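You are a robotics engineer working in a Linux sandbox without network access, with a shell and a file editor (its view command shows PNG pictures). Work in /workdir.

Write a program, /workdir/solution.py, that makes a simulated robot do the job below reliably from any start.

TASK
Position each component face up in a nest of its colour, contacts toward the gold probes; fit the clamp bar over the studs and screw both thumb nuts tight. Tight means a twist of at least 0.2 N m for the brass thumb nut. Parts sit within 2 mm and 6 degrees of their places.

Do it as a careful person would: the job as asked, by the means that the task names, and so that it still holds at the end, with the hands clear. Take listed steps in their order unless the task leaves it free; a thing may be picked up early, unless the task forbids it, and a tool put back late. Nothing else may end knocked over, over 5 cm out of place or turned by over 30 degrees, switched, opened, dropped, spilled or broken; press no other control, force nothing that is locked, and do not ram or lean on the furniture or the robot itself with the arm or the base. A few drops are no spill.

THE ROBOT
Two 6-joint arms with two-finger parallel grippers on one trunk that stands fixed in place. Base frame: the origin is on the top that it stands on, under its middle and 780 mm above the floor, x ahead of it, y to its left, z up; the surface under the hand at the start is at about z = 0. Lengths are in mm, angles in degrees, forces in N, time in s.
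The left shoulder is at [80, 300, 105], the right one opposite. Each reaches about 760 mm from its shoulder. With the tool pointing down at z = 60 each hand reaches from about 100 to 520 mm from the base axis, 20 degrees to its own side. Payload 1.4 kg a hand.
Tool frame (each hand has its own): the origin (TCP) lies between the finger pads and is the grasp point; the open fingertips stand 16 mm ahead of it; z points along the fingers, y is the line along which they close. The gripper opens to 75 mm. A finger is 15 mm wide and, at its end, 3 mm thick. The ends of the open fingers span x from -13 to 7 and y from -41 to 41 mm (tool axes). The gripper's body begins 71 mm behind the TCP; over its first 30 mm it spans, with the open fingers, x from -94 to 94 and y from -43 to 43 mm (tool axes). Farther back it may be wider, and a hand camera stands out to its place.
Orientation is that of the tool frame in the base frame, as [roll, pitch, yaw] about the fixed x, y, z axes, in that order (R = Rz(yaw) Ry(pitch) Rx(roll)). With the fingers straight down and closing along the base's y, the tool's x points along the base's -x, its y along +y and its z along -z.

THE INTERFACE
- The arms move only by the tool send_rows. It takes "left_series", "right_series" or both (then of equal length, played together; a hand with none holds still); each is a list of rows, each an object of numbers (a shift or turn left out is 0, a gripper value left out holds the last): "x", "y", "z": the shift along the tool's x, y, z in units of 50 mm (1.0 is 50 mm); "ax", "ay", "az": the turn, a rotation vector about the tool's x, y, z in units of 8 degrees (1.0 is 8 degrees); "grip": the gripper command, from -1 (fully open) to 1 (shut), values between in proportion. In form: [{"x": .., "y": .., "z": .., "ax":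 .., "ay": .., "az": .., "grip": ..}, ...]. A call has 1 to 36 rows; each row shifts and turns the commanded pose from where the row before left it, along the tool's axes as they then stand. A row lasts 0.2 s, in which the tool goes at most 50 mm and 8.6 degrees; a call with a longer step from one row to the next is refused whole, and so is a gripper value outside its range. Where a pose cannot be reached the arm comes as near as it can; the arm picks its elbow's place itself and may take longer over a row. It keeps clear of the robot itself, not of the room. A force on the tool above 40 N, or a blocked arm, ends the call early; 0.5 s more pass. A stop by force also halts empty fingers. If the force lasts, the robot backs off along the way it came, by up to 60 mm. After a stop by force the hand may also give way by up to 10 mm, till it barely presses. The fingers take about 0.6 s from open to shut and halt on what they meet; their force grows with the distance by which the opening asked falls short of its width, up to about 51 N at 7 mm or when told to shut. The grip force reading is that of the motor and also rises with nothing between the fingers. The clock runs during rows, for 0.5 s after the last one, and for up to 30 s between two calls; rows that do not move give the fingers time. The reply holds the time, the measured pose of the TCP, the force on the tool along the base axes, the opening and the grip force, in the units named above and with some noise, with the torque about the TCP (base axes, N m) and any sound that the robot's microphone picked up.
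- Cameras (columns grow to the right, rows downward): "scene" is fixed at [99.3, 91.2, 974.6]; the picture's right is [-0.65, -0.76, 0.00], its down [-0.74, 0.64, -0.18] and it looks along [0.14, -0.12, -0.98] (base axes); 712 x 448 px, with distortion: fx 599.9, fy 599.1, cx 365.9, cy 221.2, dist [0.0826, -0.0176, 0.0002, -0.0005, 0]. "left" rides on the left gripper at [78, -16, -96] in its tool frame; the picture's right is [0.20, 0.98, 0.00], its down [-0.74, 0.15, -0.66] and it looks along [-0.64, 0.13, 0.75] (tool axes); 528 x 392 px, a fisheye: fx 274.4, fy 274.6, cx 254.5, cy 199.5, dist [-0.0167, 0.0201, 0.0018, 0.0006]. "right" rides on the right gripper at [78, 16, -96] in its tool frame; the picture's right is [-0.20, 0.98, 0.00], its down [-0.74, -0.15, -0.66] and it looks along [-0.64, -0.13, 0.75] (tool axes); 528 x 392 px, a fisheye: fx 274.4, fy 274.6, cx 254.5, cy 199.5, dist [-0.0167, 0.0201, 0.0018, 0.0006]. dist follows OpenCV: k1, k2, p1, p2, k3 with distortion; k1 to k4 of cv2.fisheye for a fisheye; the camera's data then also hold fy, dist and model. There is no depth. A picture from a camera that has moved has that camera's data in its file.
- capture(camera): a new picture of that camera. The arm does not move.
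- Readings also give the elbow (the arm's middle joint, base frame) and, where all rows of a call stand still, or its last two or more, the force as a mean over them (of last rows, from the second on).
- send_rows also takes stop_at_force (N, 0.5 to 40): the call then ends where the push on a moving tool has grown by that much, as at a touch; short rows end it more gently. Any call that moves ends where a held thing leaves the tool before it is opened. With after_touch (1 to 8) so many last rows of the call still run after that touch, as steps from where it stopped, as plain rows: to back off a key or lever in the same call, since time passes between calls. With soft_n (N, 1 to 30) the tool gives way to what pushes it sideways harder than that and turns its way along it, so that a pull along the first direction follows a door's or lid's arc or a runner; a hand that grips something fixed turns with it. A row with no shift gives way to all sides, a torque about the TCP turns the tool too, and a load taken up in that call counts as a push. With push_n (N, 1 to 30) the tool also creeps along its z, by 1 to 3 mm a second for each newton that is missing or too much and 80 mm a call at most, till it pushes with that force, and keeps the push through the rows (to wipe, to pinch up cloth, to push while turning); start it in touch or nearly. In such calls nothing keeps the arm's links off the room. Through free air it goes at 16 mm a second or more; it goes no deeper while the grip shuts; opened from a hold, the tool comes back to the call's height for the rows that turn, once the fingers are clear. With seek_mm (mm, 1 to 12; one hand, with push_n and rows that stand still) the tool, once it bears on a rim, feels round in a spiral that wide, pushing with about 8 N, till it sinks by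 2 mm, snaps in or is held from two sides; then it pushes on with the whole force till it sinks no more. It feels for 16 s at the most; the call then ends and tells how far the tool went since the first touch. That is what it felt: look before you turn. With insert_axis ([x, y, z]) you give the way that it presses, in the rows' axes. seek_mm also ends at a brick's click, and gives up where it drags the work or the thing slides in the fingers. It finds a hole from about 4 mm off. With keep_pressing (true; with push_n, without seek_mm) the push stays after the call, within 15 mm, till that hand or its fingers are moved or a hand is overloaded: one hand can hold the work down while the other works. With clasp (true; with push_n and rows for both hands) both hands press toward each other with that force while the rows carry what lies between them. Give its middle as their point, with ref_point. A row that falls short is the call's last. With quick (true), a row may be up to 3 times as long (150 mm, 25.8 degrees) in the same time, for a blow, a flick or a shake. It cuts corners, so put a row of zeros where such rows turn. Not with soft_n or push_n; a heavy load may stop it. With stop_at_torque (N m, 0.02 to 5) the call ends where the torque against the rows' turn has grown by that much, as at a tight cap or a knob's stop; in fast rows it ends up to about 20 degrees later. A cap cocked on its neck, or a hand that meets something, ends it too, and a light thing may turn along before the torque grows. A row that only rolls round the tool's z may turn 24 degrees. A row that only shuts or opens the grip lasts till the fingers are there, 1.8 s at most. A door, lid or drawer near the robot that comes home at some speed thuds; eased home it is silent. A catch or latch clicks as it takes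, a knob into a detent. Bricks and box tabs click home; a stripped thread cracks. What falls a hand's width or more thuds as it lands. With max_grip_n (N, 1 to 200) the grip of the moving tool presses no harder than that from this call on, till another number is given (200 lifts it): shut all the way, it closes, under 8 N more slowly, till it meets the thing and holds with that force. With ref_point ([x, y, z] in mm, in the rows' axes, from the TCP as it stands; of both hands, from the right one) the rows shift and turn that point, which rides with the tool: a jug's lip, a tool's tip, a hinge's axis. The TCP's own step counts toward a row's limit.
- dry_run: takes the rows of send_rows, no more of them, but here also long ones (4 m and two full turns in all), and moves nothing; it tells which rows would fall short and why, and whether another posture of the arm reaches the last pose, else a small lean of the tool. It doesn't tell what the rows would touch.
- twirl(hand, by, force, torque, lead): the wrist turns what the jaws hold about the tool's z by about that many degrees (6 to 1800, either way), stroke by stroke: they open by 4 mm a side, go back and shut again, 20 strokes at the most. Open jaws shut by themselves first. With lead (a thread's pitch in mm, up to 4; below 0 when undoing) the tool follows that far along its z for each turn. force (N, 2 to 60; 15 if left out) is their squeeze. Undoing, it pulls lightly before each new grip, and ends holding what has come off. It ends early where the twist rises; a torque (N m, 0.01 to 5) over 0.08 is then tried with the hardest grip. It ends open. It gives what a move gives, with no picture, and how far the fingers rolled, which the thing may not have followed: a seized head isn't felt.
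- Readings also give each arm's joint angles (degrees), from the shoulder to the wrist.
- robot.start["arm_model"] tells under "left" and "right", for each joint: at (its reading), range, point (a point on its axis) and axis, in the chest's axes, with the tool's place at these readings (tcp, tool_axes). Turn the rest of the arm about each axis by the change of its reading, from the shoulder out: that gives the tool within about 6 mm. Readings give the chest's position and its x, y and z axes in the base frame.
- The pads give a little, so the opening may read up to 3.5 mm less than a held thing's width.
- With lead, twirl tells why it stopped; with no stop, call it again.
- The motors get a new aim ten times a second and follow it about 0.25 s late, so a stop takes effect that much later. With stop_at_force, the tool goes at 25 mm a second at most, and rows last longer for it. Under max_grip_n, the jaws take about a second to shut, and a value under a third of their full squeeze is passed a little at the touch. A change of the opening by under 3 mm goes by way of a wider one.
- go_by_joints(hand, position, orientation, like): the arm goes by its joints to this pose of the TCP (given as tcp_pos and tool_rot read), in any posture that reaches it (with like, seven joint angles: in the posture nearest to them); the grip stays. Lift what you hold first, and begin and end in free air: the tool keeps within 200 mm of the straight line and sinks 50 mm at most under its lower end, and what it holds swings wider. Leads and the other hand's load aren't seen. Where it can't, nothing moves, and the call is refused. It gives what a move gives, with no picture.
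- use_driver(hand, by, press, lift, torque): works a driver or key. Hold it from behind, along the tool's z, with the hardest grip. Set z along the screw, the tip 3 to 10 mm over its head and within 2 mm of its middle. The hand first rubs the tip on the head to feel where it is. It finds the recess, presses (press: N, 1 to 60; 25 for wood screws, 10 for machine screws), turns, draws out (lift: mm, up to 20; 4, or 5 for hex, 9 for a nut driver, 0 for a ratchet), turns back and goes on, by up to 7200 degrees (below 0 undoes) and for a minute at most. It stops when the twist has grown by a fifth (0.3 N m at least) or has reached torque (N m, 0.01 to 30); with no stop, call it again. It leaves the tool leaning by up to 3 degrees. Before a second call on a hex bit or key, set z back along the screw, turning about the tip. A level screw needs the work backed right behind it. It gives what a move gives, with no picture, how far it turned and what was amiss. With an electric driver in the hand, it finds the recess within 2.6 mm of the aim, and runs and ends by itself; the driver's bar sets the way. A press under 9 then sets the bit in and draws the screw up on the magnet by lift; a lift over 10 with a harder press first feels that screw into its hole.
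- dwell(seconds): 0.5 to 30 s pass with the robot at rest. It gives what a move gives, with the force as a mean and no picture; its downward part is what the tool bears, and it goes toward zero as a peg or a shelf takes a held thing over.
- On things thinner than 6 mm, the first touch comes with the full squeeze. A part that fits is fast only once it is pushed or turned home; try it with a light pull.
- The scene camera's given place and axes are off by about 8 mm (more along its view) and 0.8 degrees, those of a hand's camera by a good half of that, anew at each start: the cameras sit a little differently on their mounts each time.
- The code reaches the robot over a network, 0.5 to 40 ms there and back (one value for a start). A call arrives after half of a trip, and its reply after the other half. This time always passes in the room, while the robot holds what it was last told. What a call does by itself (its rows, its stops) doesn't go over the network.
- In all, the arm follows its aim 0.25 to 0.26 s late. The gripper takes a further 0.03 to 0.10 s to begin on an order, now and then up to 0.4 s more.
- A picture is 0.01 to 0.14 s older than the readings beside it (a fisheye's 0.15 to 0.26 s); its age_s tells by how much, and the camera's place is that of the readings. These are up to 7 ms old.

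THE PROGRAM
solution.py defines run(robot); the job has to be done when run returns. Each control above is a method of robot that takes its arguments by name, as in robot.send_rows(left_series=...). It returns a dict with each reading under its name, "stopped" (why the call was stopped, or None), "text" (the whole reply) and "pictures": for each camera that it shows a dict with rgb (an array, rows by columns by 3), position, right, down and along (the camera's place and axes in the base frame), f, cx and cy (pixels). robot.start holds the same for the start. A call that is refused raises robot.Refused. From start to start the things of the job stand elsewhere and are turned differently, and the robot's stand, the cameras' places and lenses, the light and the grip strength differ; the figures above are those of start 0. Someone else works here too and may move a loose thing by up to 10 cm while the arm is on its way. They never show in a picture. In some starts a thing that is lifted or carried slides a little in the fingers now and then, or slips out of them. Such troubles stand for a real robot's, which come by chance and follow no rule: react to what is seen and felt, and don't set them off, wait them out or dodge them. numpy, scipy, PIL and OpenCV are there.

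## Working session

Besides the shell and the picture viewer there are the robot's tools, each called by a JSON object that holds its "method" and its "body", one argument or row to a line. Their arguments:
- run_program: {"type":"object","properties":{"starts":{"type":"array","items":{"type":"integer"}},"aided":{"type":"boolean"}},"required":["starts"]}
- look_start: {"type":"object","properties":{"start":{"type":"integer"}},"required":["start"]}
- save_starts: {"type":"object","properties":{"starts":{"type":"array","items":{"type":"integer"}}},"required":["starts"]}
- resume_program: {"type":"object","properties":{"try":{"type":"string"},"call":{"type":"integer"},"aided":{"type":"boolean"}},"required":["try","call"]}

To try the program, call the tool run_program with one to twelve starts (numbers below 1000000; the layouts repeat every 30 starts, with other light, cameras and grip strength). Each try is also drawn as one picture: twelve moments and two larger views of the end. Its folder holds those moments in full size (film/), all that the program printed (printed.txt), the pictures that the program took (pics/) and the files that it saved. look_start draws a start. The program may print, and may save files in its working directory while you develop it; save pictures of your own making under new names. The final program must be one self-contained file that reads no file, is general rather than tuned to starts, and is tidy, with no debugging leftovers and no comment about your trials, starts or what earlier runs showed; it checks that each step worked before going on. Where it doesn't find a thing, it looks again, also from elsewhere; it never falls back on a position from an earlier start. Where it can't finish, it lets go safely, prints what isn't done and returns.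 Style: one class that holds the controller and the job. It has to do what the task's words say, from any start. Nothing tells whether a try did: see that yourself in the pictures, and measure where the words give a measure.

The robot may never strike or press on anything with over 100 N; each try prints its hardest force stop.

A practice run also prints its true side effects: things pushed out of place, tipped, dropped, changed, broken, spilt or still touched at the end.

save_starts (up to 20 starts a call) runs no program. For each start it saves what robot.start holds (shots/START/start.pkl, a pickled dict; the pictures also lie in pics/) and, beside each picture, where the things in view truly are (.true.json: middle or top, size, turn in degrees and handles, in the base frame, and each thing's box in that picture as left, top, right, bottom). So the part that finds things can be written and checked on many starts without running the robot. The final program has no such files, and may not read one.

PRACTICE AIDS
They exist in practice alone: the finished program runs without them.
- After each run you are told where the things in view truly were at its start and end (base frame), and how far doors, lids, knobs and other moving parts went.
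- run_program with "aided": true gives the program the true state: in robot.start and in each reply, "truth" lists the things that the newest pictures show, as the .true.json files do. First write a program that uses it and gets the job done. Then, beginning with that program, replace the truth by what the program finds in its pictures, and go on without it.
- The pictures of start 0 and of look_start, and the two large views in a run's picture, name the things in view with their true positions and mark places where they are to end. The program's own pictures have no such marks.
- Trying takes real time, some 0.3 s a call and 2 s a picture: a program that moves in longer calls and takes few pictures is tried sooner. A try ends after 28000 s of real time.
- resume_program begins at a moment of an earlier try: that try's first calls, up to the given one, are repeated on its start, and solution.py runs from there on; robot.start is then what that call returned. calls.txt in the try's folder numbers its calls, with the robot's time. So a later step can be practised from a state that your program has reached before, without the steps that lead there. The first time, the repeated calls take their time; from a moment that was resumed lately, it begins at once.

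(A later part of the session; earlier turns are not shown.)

{"method": "run_program", "body": {
  "starts": [0,2,7,10,15,18],
  "aided": true
}}

```text
start 0: the program ran to its end; ended at 1200 s after 1292 calls; force stops 0; side effects: none; picture: runs/023_start0/film.png
truly, at the start (base frame, mm): test fixture middle [195.0, -64.0, 28.0], turned -155.0 degrees; red component middle [162.0, 88.0, 7.0], turned -66.0 degrees; blue component middle [266.0, 123.0, 7.0], turned 92.0 degrees; yellow component middle [419.0, 104.0, 3.0], turned -121.0 degrees; blue component middle [282.0, 189.0, 7.0], turned 135.0 degrees; yellow component middle [335.0, -41.0, 3.0], turned 7.0 degrees; red component middle [343.0, 32.0, 3.0], turned 76.0 degrees; clamp bar middle [340.0, 148.0, 9.0], turned -90.0 degrees; brass thumb nut middle [209.0, 194.0, 13.0], turned 56.0 degrees; brass thumb nut middle [163.0, 253.0, 9.0], turned 4.0 degrees; second near bristle tuft middle [414.0, -238.0, 115.0], turned to -0.0 degrees (shut 0.0, open 50.0); finished component middle [308.0, -375.0, 27.0], turned -89.0 degrees; second near bristle tips middle [414.0, -238.0, 147.0], slid to -0.0 (shut 0.0, open 28.0); finished component middle [351.0, -375.0, 27.0], turned -90.0 degrees; parts scale tare button middle [464.0, 345.0, 19.0], slid to -0.0 (shut 0.0, open 2.0); good bin middle [310.0, 310.0, 30.0], turned -88.0 degrees
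truly, at the end (base frame, mm): test fixture middle [195.0, -64.0, 28.0], turned -155.0 degrees; red component middle [223.0, -26.0, 29.0], turned 25.0 degrees; blue component middle [185.0, -44.0, 29.0], turned 25.0 degrees; yellow component middle [205.0, -84.0, 29.0], turned -155.0 degrees; blue component middle [242.0, -67.0, 29.0], turned -155.0 degrees; yellow component middle [147.0, -61.0, 29.0], turned 25.0 degrees; red component middle [167.0, -102.0, 29.0], turned -155.0 degrees; clamp bar middle [195.0, -65.0, 38.0], turned 25.0 degrees; brass thumb nut middle [264.0, -32.0, 51.0], turned 177.0 degrees; brass thumb nut middle [126.0, -96.0, 51.0], turned -31.0 degrees; finished component middle [265.0, -441.0, 10.0], turned -89.0 degrees; upper front blister tray middle [287.0, -441.0, 26.0], turned -90.0 degrees; blister tray middle [287.0, -441.0, 9.0], turned -90.0 degrees; hex key middle [175.0, -640.0, 3.0], turned -75.0 degrees; finished component middle [308.0, -441.0, 27.0], turned -88.0 degrees; reject bin middle [310.0, 440.0, 30.0], turned -90.0 degrees
truly, parts that move: second near bristle tuft turns from 0 (shut) to 50 (open) degrees: -0 at the start, -0 to -0 on the way, -0 at the end; second near bristle tips slides from 0 (shut) to 28 (open) mm: -0 at the start, -0 to -0 on the way, -0 at the end; parts scale tare button slides from 0 (shut) to 2 (open) mm: -0 at the start, -0 to -0 on the way, -0 at the end; first near bristle tuft turns from 0 (shut) to 50 (open) degrees: 0 at the start, 0 to 0 on the way, 0 at the end; first near bristle tips slides from 0 (shut) to 28 (open) mm: -0 at the start, -0 to -0 on the way, -0 at the end; first left bristle tuft turns from 0 (shut) to 50 (open) degrees: 0 at the start, 0 to 0 on the way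, 0 at the end; reset button slides from 0 (shut) to 4 (open) mm: -0 at the start, -0 to -0 on the way, -0 at the end; first left bristle tips slides from 0 (shut) to 28 (open) mm: -0 at the start, -0 to -0 on the way, -0 at the end
seating a blue component: the blue component does not sit in its place
seating a red component: the red component does not sit in its place
tightening a thumb nut: no grasp was found that suits its place
tightening a thumb nut: no grasp was found that suits its place
Done.

start 2: the program ran to its end; ended at 814 s after 619 calls; force stops 0; side effects: none; picture: runs/023_start2/film.png
truly, at the start (base frame, mm): test fixture middle [235.0, 120.0, 28.0], turned -27.0 degrees; red component middle [211.0, 270.0, 7.0], turned 137.0 degrees; blue component middle [250.0, 414.0, 7.0], turned -125.0 degrees; yellow component middle [329.0, 255.0, 7.0], turned 97.0 degrees; blue component middle [331.0, 400.0, 7.0], turned -73.0 degrees; yellow component middle [398.0, 214.0, 3.0], turned -139.0 degrees; red component middle [270.0, 348.0, 7.0], turned 122.0 degrees; clamp bar middle [390.0, 348.0, 9.0], turned -90.0 degrees; brass thumb nut middle [227.0, 490.0, 9.0], turned 154.0 degrees; brass thumb nut middle [270.0, 240.0, 11.0], turned 179.0 degrees; air hose middle [439.0, -333.0, 82.0]; finished component middle [401.0, -307.0, 27.0], turned -90.0 degrees; finished component middle [401.0, -274.0, 27.0], turned -91.0 degrees; finished component middle [444.0, -306.0, 27.0], turned -91.0 degrees; finished component middle [358.0, -241.0, 27.0], turned -88.0 degrees; finished component middle [444.0, -240.0, 27.0], turned -88.0 degrees
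truly, at the end (base frame, mm): test fixture middle [235.0, 120.0, 28.0], turned -27.0 degrees; red component middle [283.0, 121.0, 29.0], turned -27.0 degrees; blue component middle [208.0, 159.0, 29.0], turned -27.0 degrees; yellow component middle [246.0, 140.0, 29.0], turned -27.0 degrees; blue component middle [225.0, 100.0, 29.0], turned 153.0 degrees; yellow component middle [263.0, 81.0, 29.0], turned 153.0 degrees; red component middle [188.0, 119.0, 29.0], turned 154.0 degrees; clamp bar middle [235.0, 119.0, 38.0], turned 153.0 degrees; brass thumb nut middle [167.0, 154.0, 51.0], turned -23.0 degrees; brass thumb nut middle [303.0, 85.0, 51.0], turned 23.0 degrees; hex key middle [225.0, -440.0, 3.0], turned -75.0 degrees; pliers middle [217.0, -631.0, 8.0], turned -86.0 degrees; parts mat middle [300.0, 348.0, 2.0], turned -90.0 degrees; good bin middle [360.0, 510.0, 30.0], turned -88.0 degrees; pressure knob middle [350.0, -630.0, 112.0], turned to 200.0 degrees (shut 0.0, open 280.0); reject bin middle [360.0, 640.0, 30.0], turned -90.0 degrees
truly, parts that move: pressure knob turns from 0 (shut) to 280 (open) degrees: 200 at the start, 200 to 200 on the way, 200 at the end; first near bristle tuft turns from 0 (shut) to 50 (open) degrees: 0 at the start, -0.1 to 0 on the way, -0.1 at the end; first near bristle tips slides from 0 (shut) to 28 (open) mm: -0 at the start, -0 to -0 on the way, -0 at the end; first left bristle tuft turns from 0 (shut) to 50 (open) degrees: 0 at the start, 0 to 0 on the way, 0 at the end; first left bristle tips slides from 0 (shut) to 28 (open) mm: -0 at the start, -0 to -0 on the way, -0 at the end
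tightening a thumb nut: it is not in the fingers
Done.

start 7: the program ran to its end; ended at 620 s after 489 calls; force stops 0; side effects: none; picture: runs/023_start7/film.png
truly, at the start (base frame, mm): test fixture middle [228.0, -89.0, 28.0], turned 126.0 degrees; red component middle [207.0, 50.0, 7.0], turned -148.0 degrees; blue component middle [187.0, 221.0, 7.0], turned -54.0 degrees; yellow component middle [170.0, 276.0, 3.0], turned -33.0 degrees; blue component middle [284.0, 76.0, 7.0], turned -63.0 degrees; yellow component middle [293.0, 196.0, 7.0], turned -14.0 degrees; red component middle [220.0, 148.0, 7.0], turned 122.0 degrees; clamp bar middle [340.0, 148.0, 9.0], turned -90.0 degrees; brass thumb nut middle [435.0, 102.0, 9.0], turned 167.0 degrees; brass thumb nut middle [289.0, 143.0, 13.0], turned -24.0 degrees; finished component middle [308.0, -375.0, 27.0], turned -89.0 degrees; second near bristle tuft middle [414.0, -238.0, 115.0], turned to -0.0 degrees (shut 0.0, open 50.0); second near bristle tips middle [414.0, -238.0, 147.0], slid to -0.0 (shut 0.0, open 28.0); finished component middle [351.0, -375.0, 27.0], turned -90.0 degrees; parts scale tare button middle [464.0, 345.0, 19.0], slid to -0.0 (shut 0.0, open 2.0); good bin middle [310.0, 310.0, 30.0], turned -88.0 degrees
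truly, at the end (base frame, mm): test fixture middle [228.0, -89.0, 28.0], turned 126.0 degrees; red component middle [186.0, 99.0, 7.0], turned 180.0 degrees; blue component middle [187.0, 221.0, 7.0], turned -54.0 degrees; yellow component middle [170.0, 276.0, 3.0], turned -33.0 degrees; blue component middle [284.0, 76.0, 7.0], turned -63.0 degrees; yellow component middle [293.0, 196.0, 7.0], turned -14.0 degrees; red component middle [185.0, -68.0, 29.0], turned 127.0 degrees; clamp bar middle [340.0, 148.0, 9.0], turned -90.0 degrees; brass thumb nut middle [435.0, 102.0, 9.0], turned 167.0 degrees; brass thumb nut middle [289.0, 143.0, 13.0], turned -24.0 degrees; parts mat middle [250.0, 148.0, 2.0], turned -90.0 degrees; reject bin middle [310.0, 440.0, 30.0], turned -90.0 degrees; raw component middle [418.0, 37.0, 7.0], turned -83.0 degrees; good bin middle [310.0, 310.0, 30.0], turned -88.0 degrees; raw component middle [418.0, -15.0, 7.0], turned -89.0 degrees; ink pad middle [460.0, 195.0, 8.0], turned -90.0 degrees
truly, parts that move: second near bristle tuft turns from 0 (shut) to 50 (open) degrees: -0 at the start, -0 to -0 on the way, -0 at the end; second near bristle tips slides from 0 (shut) to 28 (open) mm: -0 at the start, -0 to -0 on the way, -0 at the end; parts scale tare button slides from 0 (shut) to 2 (open) mm: -0 at the start, -0 to -0 on the way, -0 at the end; first near bristle tuft turns from 0 (shut) to 50 (open) degrees: 0 at the start, 0 to 0 on the way, 0 at the end; first near bristle tips slides from 0 (shut) to 28 (open) mm: -0 at the start, -0 to -0 on the way, -0 at the end; first left bristle tuft turns from 0 (shut) to 50 (open) degrees: 0 at the start, 0 to 0 on the way, 0 at the end; first left bristle tips slides from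 0 (shut) to 28 (open) mm: -0 at the start, -0 to -0 on the way, -0 at the end
seating a red component: it is not in the fingers
seating a red component: it does not go into its place
seating a red component: it does not go into its place
seating a red component: it does not go into its place
seating a red component: it does not go into its place
seating a red component: it does not go into its place
Not done: seating a red component, seating a yellow component, seating a yellow component, seating a blue component, seating a blue component, seating a red component, checking the components, fitting the clamp bar, tightening a thumb nut, tightening a thumb nut.

start 10: the program ran to its end; ended at 1021 s after 845 calls; force stops 0; side effects: none; picture: runs/023_start10/film.png
truly, at the start (base frame, mm): test fixture middle [171.0, 144.0, 29.0], turned -82.0 degrees; red component middle [162.0, 338.0, 7.0], turned -66.0 degrees; blue component middle [273.0, 481.0, 7.0], turned -8.0 degrees; yellow component middle [188.0, 407.0, 7.0], turned 46.0 degrees; blue component middle [222.0, 340.0, 7.0], turned -102.0 degrees; yellow component middle [176.0, 530.0, 3.0], turned 137.0 degrees; red component middle [323.0, 262.0, 3.0], turned -170.0 degrees; clamp bar middle [340.0, 398.0, 9.0], turned -90.0 degrees; brass thumb nut middle [238.0, 383.0, 13.0], turned -86.0 degrees; brass thumb nut middle [215.0, 472.0, 13.0], turned 0.0 degrees; air hose middle [389.0, -283.0, 82.0]; finished component middle [394.0, -256.0, 27.0], turned -91.0 degrees; finished component middle [351.0, -257.0, 27.0], turned -90.0 degrees; terminal block middle [406.0, -343.0, 7.0], turned -82.0 degrees; finished component middle [351.0, -224.0, 27.0], turned -91.0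 degrees; air hose middle [487.0, -312.0, 34.0]
truly, at the end (base frame, mm): test fixture middle [171.0, 144.0, 29.0], turned -82.0 degrees; red component middle [199.0, 105.0, 30.0], turned -82.0 degrees; blue component middle [149.0, 141.0, 29.0], turned 98.0 degrees; yellow component middle [154.0, 99.0, 30.0], turned 98.0 degrees; blue component middle [187.0, 188.0, 29.0], turned -82.0 degrees; yellow component middle [193.0, 146.0, 29.0], turned -82.0 degrees; red component middle [143.0, 182.0, 29.0], turned 98.0 degrees; clamp bar middle [171.0, 143.0, 38.0], turned 98.0 degrees; brass thumb nut middle [181.0, 68.0, 52.0], turned 57.0 degrees; brass thumb nut middle [160.0, 219.0, 51.0], turned 152.0 degrees; pliers middle [167.0, -581.0, 8.0], turned -86.0 degrees; hex key middle [175.0, -390.0, 3.0], turned -75.0 degrees; pressure needle middle [258.0, -580.0, 84.0], turned to 135.0 degrees (shut 0.0, open 270.0); parts mat middle [250.0, 398.0, 2.0], turned -90.0 degrees; pressure knob middle [300.0, -580.0, 112.0], turned to 200.0 degrees (shut 0.0, open 280.0); good bin middle [314.0, 568.0, 30.0], turned -92.0 degrees
truly, parts that move: pressure knob turns from 0 (shut) to 280 (open) degrees: 200 at the start, 200 to 200 on the way, 200 at the end; first near bristle tuft turns from 0 (shut) to 50 (open) degrees: 0 at the start, 0 to 0 on the way, 0 at the end; first near bristle tips slides from 0 (shut) to 28 (open) mm: -0 at the start, -0 to -0 on the way, -0 at the end; second near bristle tuft turns from 0 (shut) to 50 (open) degrees: -0 at the start, -0 to -0 on the way, -0 at the end; second near bristle tips slides from 0 (shut) to 28 (open) mm: -0 at the start, -0 to -0 on the way, -0 at the end; first left bristle tuft turns from 0 (shut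) to 50 (open) degrees: 0 at the start, 0 to 0 on the way, 0 at the end; pressure needle turns from 0 (shut) to 270 (open) degrees: 135 at the start, 135 to 135 on the way, 135 at the end
seating a yellow component: something is in the way of the hand
seating a yellow component: something is in the way of the hand
seating a blue component: something is in the way of the hand
seating a blue component: it is no longer where it was seen
Done.

start 15: the program ran to its end; ended at 1388 s after 957 calls; force stops 0; side effects: none; picture: runs/023_start15/film.png
truly, at the start (base frame, mm): test fixture middle [285.0, -18.0, 28.0], turned -90.0 degrees; red component middle [212.0, 138.0, 7.0], turned -66.0 degrees; blue component middle [277.0, 276.0, 7.0], turned 7.0 degrees; yellow component middle [227.0, 242.0, 7.0], turned -104.0 degrees; blue component middle [392.0, 32.0, 3.0], turned 66.0 degrees; yellow component middle [334.0, 104.0, 7.0], turned 59.0 degrees; red component middle [320.0, 156.0, 7.0], turned 36.0 degrees; clamp bar middle [390.0, 198.0, 9.0], turned -90.0 degrees; brass thumb nut middle [257.0, 147.0, 13.0], turned 84.0 degrees; brass thumb nut middle [337.0, 207.0, 13.0], turned 93.0 degrees; finished component middle [401.0, -325.0, 27.0], turned -90.0 degrees; finished component middle [358.0, -325.0, 27.0], turned -89.0 degrees; finished component middle [444.0, -324.0, 27.0], turned -90.0 degrees; finished component middle [401.0, -358.0, 27.0], turned -89.0 degrees; finished component middle [444.0, -357.0, 27.0], turned -89.0 degrees; finished component middle [401.0, -358.0, 10.0], turned -92.0 degrees
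truly, at the end (base frame, mm): test fixture middle [285.0, -18.0, 28.0], turned -90.0 degrees; red component middle [307.0, -60.0, 29.0], turned -91.0 degrees; blue component middle [308.0, 24.0, 29.0], turned -90.0 degrees; yellow component middle [263.0, -60.0, 29.0], turned 90.0 degrees; blue component middle [262.0, -18.0, 29.0], turned 90.0 degrees; yellow component middle [308.0, -18.0, 29.0], turned -90.0 degrees; red component middle [262.0, 24.0, 29.0], turned 90.0 degrees; clamp bar middle [285.0, -18.0, 38.0], turned 90.0 degrees; brass thumb nut middle [285.0, -94.0, 51.0], turned 54.0 degrees; brass thumb nut middle [285.0, 58.0, 51.0], turned 27.0 degrees; hex key middle [225.0, -590.0, 3.0], turned -75.0 degrees; finished component middle [315.0, -391.0, 10.0], turned -89.0 degrees; reject bin middle [360.0, 490.0, 30.0], turned -90.0 degrees; upper front blister tray middle [337.0, -391.0, 26.0], turned -90.0 degrees; blister tray middle [337.0, -391.0, 9.0], turned -90.0 degrees; finished component middle [358.0, -391.0, 27.0], turned -88.0 degrees
truly, parts that move: first near bristle tuft turns from 0 (shut) to 50 (open) degrees: 0 at the start, 0 to 0 on the way, 0 at the end; first near bristle tips slides from 0 (shut) to 28 (open) mm: -0 at the start, -0 to -0 on the way, -0 at the end; second near bristle tuft turns from 0 (shut) to 50 (open) degrees: -0 at the start, -0 to -0 on the way, -0 at the end; first left bristle tuft turns from 0 (shut) to 50 (open) degrees: 0 at the start, 0 to 0 on the way, 0 at the end; second near bristle tips slides from 0 (shut) to 28 (open) mm: -0 at the start, -0 to -0 on the way, -0 at the end; first left bristle tips slides from 0 (shut) to 28 (open) mm: -0 at the start, -0 to -0 on the way, -0 at the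 end
seating a yellow component: it is no longer where it was seen
seating a red component: it does not go into its place
seating a red component: it does not go into its place
seating a red component: the red component does not sit in its place
checking the components: the red component does not sit in its place
Done.

start 18: the program ran to its end; ended at 1170 s after 883 calls; force stops 0; side effects: none; picture: runs/023_start18/film.png
truly, at the start (base frame, mm): test fixture middle [310.0, 48.0, 28.0], turned -4.0 degrees; red component middle [259.0, 237.0, 7.0], turned 27.0 degrees; blue component middle [217.0, 397.0, 3.0], turned -175.0 degrees; yellow component middle [284.0, 298.0, 7.0], turned -162.0 degrees; blue component middle [272.0, 190.0, 7.0], turned -102.0 degrees; yellow component middle [224.0, 307.0, 7.0], turned -70.0 degrees; red component middle [254.0, 353.0, 6.0], turned -18.0 degrees; clamp bar middle [390.0, 248.0, 9.0], turned -90.0 degrees; brass thumb nut middle [326.0, 230.0, 13.0], turned 81.0 degrees; brass thumb nut middle [330.0, 177.0, 13.0], turned 31.0 degrees; finished component middle [401.0, -308.0, 27.0], turned -89.0 degrees; finished component middle [401.0, -275.0, 27.0], turned -90.0 degrees; finished component middle [358.0, -275.0, 27.0], turned -89.0 degrees; finished component middle [444.0, -307.0, 27.0], turned -89.0 degrees; finished component middle [444.0, -274.0, 27.0], turned -90.0 degrees; finished component middle [358.0, -341.0, 27.0], turned -88.0 degrees
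truly, at the end (base frame, mm): test fixture middle [310.0, 48.0, 28.0], turned -4.0 degrees; red component middle [354.0, 68.0, 29.0], turned -4.0 degrees; blue component middle [270.0, 74.0, 29.0], turned -4.0 degrees; yellow component middle [350.0, 23.0, 29.0], turned 176.0 degrees; blue component middle [308.0, 26.0, 29.0], turned 176.0 degrees; yellow component middle [312.0, 71.0, 29.0], turned -4.0 degrees; red component middle [267.0, 29.0, 29.0], turned 176.0 degrees; clamp bar middle [311.0, 48.0, 38.0], turned 176.0 degrees; brass thumb nut middle [235.0, 54.0, 51.0], turned 20.0 degrees; brass thumb nut middle [386.0, 43.0, 51.0], turned -24.0 degrees; hex key middle [225.0, -540.0, 3.0], turned -75.0 degrees; finished component middle [315.0, -341.0, 10.0], turned -89.0 degrees; upper front blister tray middle [337.0, -341.0, 26.0], turned -90.0 degrees; pliers middle [217.0, -731.0, 8.0], turned -86.0 degrees; reject bin middle [360.0, 540.0, 30.0], turned -90.0 degrees; blister tray middle [337.0, -341.0, 9.0], turned -90.0 degrees
truly, parts that move: first near bristle tuft turns from 0 (shut) to 50 (open) degrees: 0 at the start, 0 to 0 on the way, 0 at the end; first left bristle tuft turns from 0 (shut) to 50 (open) degrees: 0 at the start, 0 to 0 on the way, 0 at the end; first left bristle tips slides from 0 (shut) to 28 (open) mm: -0 at the start, -0 to -0 on the way, -0 at the end; parts scale tare button slides from 0 (shut) to 2 (open) mm: -0 at the start, -0 to -0 on the way, -0 at the end
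Done.
```

```bash
cd /workdir; dev/sm 023
```

```text
== 023_start0

5 FIT red |S|l 180 0 0 0 32 0.02|A|A|
63 FIT blue |l 0 0 0 0 21 0.1|A|
94 FIT blue |l 180 0 0 0 32 0.16|A|129 !! the blue component does not sit in its place|
132 FIT blue |S|l 90 0 0 0 24 1.09|S|S|spot 190 80|S|l 180 0 0 0 33 0.02|A|
190 FIT yellow |l 180 0 0 0 13 0.14|S|A|A|A|A|
252 FIT yellow |l 0 0 0 0 18 0.29|A|
285 FIT red |l 90 0 0 0 24 0.28|spot 270 100|r 0 0 0 0 15 0.03|S|S|S|A|S|364 !! the red component does not sit in its place|
367 FIT red |r 180 0 0 0 31 0.96|A|
400 FIT clamp bar|l 180 0 0 0 31 0.37|S|A|
433 FIT thumb nut|l 60 0 0 0 30 0.0|A|S|564 STOP 13 (left hand): the torque grew by the amount asked|twist [0.0 0.14 0.25 0.16 0.1 0.08 0.17 0.27 0.31 0.35 0.39 0.36 0.46 0.49]|S|
580 FIT thumb nut|r 90 -23 0 0 12 0.04|r 90 -23 0 0 12 0.06|r 90 -23 0 0 12 0.05|r 90 -23 0 0 12 0.05|r 90 -23 0 0 12 0.05|r 90 -23 0 0 13 0.06|790 !! no grasp was found that suits its place|
791 FIT thumb nut|r 90 -23 0 0 12 0.06|r 90 -23 0 0 12 0.05|r 60 -23 0 0 10 0.04|r 90 -23 0 0 12 0.05|r 90 -23 0 0 12 0.05|r 90 -23 0 0 12 0.05|1027 !! no grasp was found that suits its place|
1028 FIT thumb nut|r 90 -23 0 0 12 0.05|r 90 -23 0 0 11 0.04|S|r 90 -23 0 0 12 0.04|l 30 0 0 0 25 0.01|A|S|S|1270 STOP 13 (left hand): the torque grew by the amount asked|twist [0.0 0.17 0.21 0.25 0.31 0.38 0.39 0.41 0.35 0.28 0.34 0.32 0.17 0.23 0.25 0.41 0.47]|real 1305 cpu 136|
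== 023_start10

5 FIT red |S|l 0 23 20 -17 25 0.25|spot 290 40|S|l 0 0 0 0 33 0.0|S|A|
122 FIT yellow |l 180 0 0 0 30 0.15|S|A|
156 FIT yellow |l 180 0 0 0 37 0.09|176 !! something is in the way of the hand|S|
181 FIT yellow |l 180 0 0 0 37 0.07|197 !! something is in the way of the hand|S|
202 FIT yellow |l 180 -15 0 0 43 0.11|spot 290 40|S|l 0 0 0 0 33 0.0|S|A|
263 FIT blue |l 0 0 0 0 36 0.56|285 !! something is in the way of the hand|S|
290 FIT blue |l 0 -23 0 0 41 0.38|302 !! it is no longer where it was seen|
306 FIT blue |l 0 -15 0 0 44 0.46|S|spot 290 40|S|l 0 0 0 0 32 0.0|S|A|
369 FIT blue |S|l 270 0 0 0 16 0.08|spot 270 160|l 0 0 0 0 37 0.03|S|A|
428 FIT red |l 0 0 0 0 38 0.23|A|
465 FIT clamp bar|l 0 0 0 0 36 0.69|S|A|
494 FIT thumb nut|l 60 0 0 0 34 0.02|A|624 STOP 12 (left hand): the torque grew by the amount asked|twist [0.0 0.17 0.24 0.29 0.34 0.43 0.43]|
632 FIT thumb nut|S|l 150 0 0 0 34 0.29|S|A|S|829 STOP 4 (left hand): the torque grew by the amount asked|twist [0.0 0.09 0.18 0.19 0.26 0.31 0.33 0.37 0.41 0.52]|S|real 1195 cpu 92|
== 023_start15

5 FIT red |S|l 180 0 0 0 31 0.06|S|A|
58 FIT yellow |r 0 0 0 0 7 0.11|S|85 !! it is no longer where it was seen|
88 FIT yellow |l 270 -15 0 0 23 0.05|S|S|spot 170 -20|S|l 0 0 0 0 27 0.0|S|A|
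146 FIT yellow |S|l 270 0 0 0 31 0.01|spot 170 60|l 180 0 0 0 33 0.03|S|A|
200 FIT blue |l 180 0 0 0 22 0.06|S|A|
232 FIT blue |l 180 0 0 0 33 0.05|S|spot 130 140|S|l 0 0 0 0 18 0.0|A|
288 FIT red |S|l 0 0 0 0 33 0.05|A|A|A|A|A|355 !! it does not go into its place|S|spot 130 140|
368 FIT red |l 0 0 0 0 32 0.0|A|A|A|A|A|434 !! it does not go into its place|S|spot 130 140|
447 FIT red |S|l 0 0 0 0 32 0.0|A|A|496 !! the red component does not sit in its place|S|
500 FIT red |l 270 0 0 0 16 0.74|spot 270 220|l 0 0 0 0 33 0.0|A|A|A|A|591 TROUBLE checking the s the red component does not sit in its place|
594 FIT red |l 180 0 0 0 17 1.19|S|S|A|A|A|S|
655 FIT clamp bar|l 0 0 0 0 18 0.26|S|A|
684 FIT thumb nut|l 240 0 0 0 31 0.02|S|A|809 STOP 12 (left hand): the torque grew by the amount asked|twist [0.0 0.14 0.18 0.25 0.26 0.3 0.38 0.45 0.43]|S|
820 FIT thumb nut|S|l 60 0 0 0 26 0.01|S|S|A|941 STOP 12 (right hand): the torque grew by the amount asked|twist [0.0 0.08 0.18 0.26 0.27 0.3 0.36 0.37 0.42 0.43]|S|real 1626 cpu 176|
== 023_start18

5 FIT red |S|S|l 180 0 0 0 31 0.11|S|A|A|A|A|A|
96 FIT yellow |l 0 0 0 0 31 0.09|S|A|A|A|A|A|
168 FIT yellow |l 0 0 0 0 30 0.11|S|spot 170 60|l 180 0 0 0 30 0.0|S|A|
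223 FIT blue |S|l 0 0 0 0 30 0.14|A|
255 FIT blue |l 180 0 0 0 28 0.09|S|A|A|
296 FIT red |l 180 15 0 0 9 0.2|spot 190 -40|l 0 0 0 0 25 0.0|S|S|A|
355 FIT clamp bar|l 0 0 0 0 28 0.36|S|S|A|
385 FIT thumb nut|S|l 240 0 0 0 17 0.07|S|A|S|515 STOP 11 (left hand): the torque grew by the amount asked|twist [0.0 0.12 0.19 0.22 0.3 0.28 0.36 0.32 0.24 0.25 0.33 0.47 0.47]|
529 FIT thumb nut|S|l 90 0 0 0 17 0.13|S|A|S|854 STOP 4 (left hand): the torque grew by the amount asked|twist [0.0 0.1 0.34 0.33 0.29 0.3 0.35 0.31 0.15 0.18 0.28]|S|870 STOP 3 (left hand): the torque grew by the amount asked|twist [0.0 0.2 0.27 0.39 0.46 0.5]|S|S|real 1407 cpu 127|
== 023_start2

5 FIT red |S|S|l 180 0 0 0 28 0.18|A|
56 FIT yellow |S|l 0 0 0 0 24 0.35|S|A|
91 FIT yellow |l 180 0 0 0 30 0.16|S|A|
123 FIT blue |l 270 0 0 0 30 0.17|spot 390 100|S|l 0 0 0 0 19 0.11|A|
181 FIT blue |l 180 0 0 0 16 0.13|A|
212 FIT red |l 180 0 0 0 31 0.11|S|S|A|
248 FIT clamp bar|l 0 0 0 0 28 0.58|S|A|
277 FIT thumb nut|S|l 90 0 0 0 30 0.01|S|A|409 STOP 12 (left hand): the torque grew by the amount asked|twist [0.0 0.13 0.14 0.25 0.28 0.39 0.39 0.44 0.44]|
419 FIT thumb nut|l 180 -46 0 0 29 0.15|S|S|spot 150 -100|S|l 270 0 0 0 15 0.0|472 STOP 6 (left hand): the held thing left the tool|474 !! it is not in the fingers|
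477 FIT thumb nut|l 270 0 0 0 16 0.0|S|A|S|S|S|S|604 STOP 10 (left hand): the torque grew by the amount asked|twist [0.0 0.1 0.2 0.25 0.28 0.35 0.4 0.43 0.46]|S|real 899 cpu 69|
== 023_start7

5 FIT red |S|S|S|l 0 0 0 0 24 0.02|A|47 !! it is not in the fingers|S|
52 FIT red |S|r 180 0 0 0 40 0.01|S|S|S|S|S|S|A|A|A|A|A|149 !! it does not go into its place|spot 170 80|
161 FIT red |S|r 180 0 0 0 10 0.0|S|A|A|A|A|A|230 !! it does not go into its place|S|spot 170 80|
243 FIT red |S|r 180 0 0 0 10 0.0|A|A|A|A|A|314 !! it does not go into its place|S|spot 170 80|
327 FIT red |S|r 180 0 0 0 10 0.0|S|A|A|A|A|A|396 !! it does not go into its place|spot 170 80|
408 FIT red |r 180 0 0 0 10 0.0|S|A|A|A|A|A|477 !! it does not go into its place|spot 170 80|real 690 cpu 51|
```

```bash
cd /workdir; ls; ls dev; wc -l src/*; cat dev/sm; cat dev/lg; cat dev/ed.py; cp -r src dev/src_v4
```

```text
dev
pics
runs
shots
solution.py
src
start0
__pycache__
ba.py
build.py
built.py
crop.py
drift.py
dry.py
e.py
ed.py
exp_nut.py
fing.py
fixfit.py
fr.py
fr2.py
full.py
harness.py
kcal.py
kin.py
lg
lib.py
m0.png
m1.png
m1.py
m2.png
m3.png
mont.py
pf.py
rig.py
runs.py
sm
src_v1
src_v2
src_v3
t1.py
t2.py
t3.py
t4.py
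t5.py
t6.py
t7.py
t8.py
t9.py
tf.py
tn.py
tn2.py
tn3.py
tn4.py
v.png
v1.png
v1.py
v2.png
views.pkl
views2.pkl
vis.py
  434 src/a_base.py
  234 src/b_parts.py
  113 src/c_arm.py
  770 src/d_job.py
 1551 total
#!/bin/sh
# sm RUN... : one line per part
for r in "$@"; do for d in /workdir/runs/$r*; do echo "== $(basename $d)"; grep -E "FIT|TROUBLE|STOP|JIGGLE|chosen|AIM|  spot|real|Error|SYNC|twist" $d/out.txt | sed -E 's/^\[([0-9]+) [0-9]+\] +(FIT|TROUBLE|STOP)/\1 \2/; s/^\[[0-9]+ [0-9]+\] +//; s/; the commanded.*//; s/stopped in row//; s/component//; s/SYNC.*/S/; s/AIM .*/A/; s/chosen \((.*), \(.*/\1/; s/[ ,]+/ /g; s/spot \[ ?([-0-9]+)\. ([-0-9]+)\..*/spot \1 \2/; s/TROUBLE (seating a [a-z]+|tightening a thumb nut|fitting the clamp bar)/!!/' | tr -d "'" | awk '/FIT/ {printf "\n"} {printf "%s|", $0}'; echo; done; done
#!/bin/sh
# lg RUN lo hi [exclude]
awk -F'[][ ]' -v a=$2 -v b=$3 '$2>=a && $2<=b' /workdir/runs/$1/out.txt | grep -v "${4:-zzzz}" | cut -c1-${W:-150}
def sub(path,old,new):
    s=open('/workdir/src/'+path).read();assert s.count(old)==1,(s.count(old),old[:80]);open('/workdir/src/'+path,'w').write(s.replace(old,new))
def swap(path,start,end,new):
    "replace from the text start up to (not including) the text end"
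    s=open('/workdir/src/'+path).read();assert s.count(start)==1,(s.count(start),start)
    a=s.index(start);b=s.index(end,a) if end else len(s);open('/workdir/src/'+path,'w').write(s[:a]+new+s[b:])
A,B,C,D='a_base.py','b_parts.py','c_arm.py','d_job.py'
```

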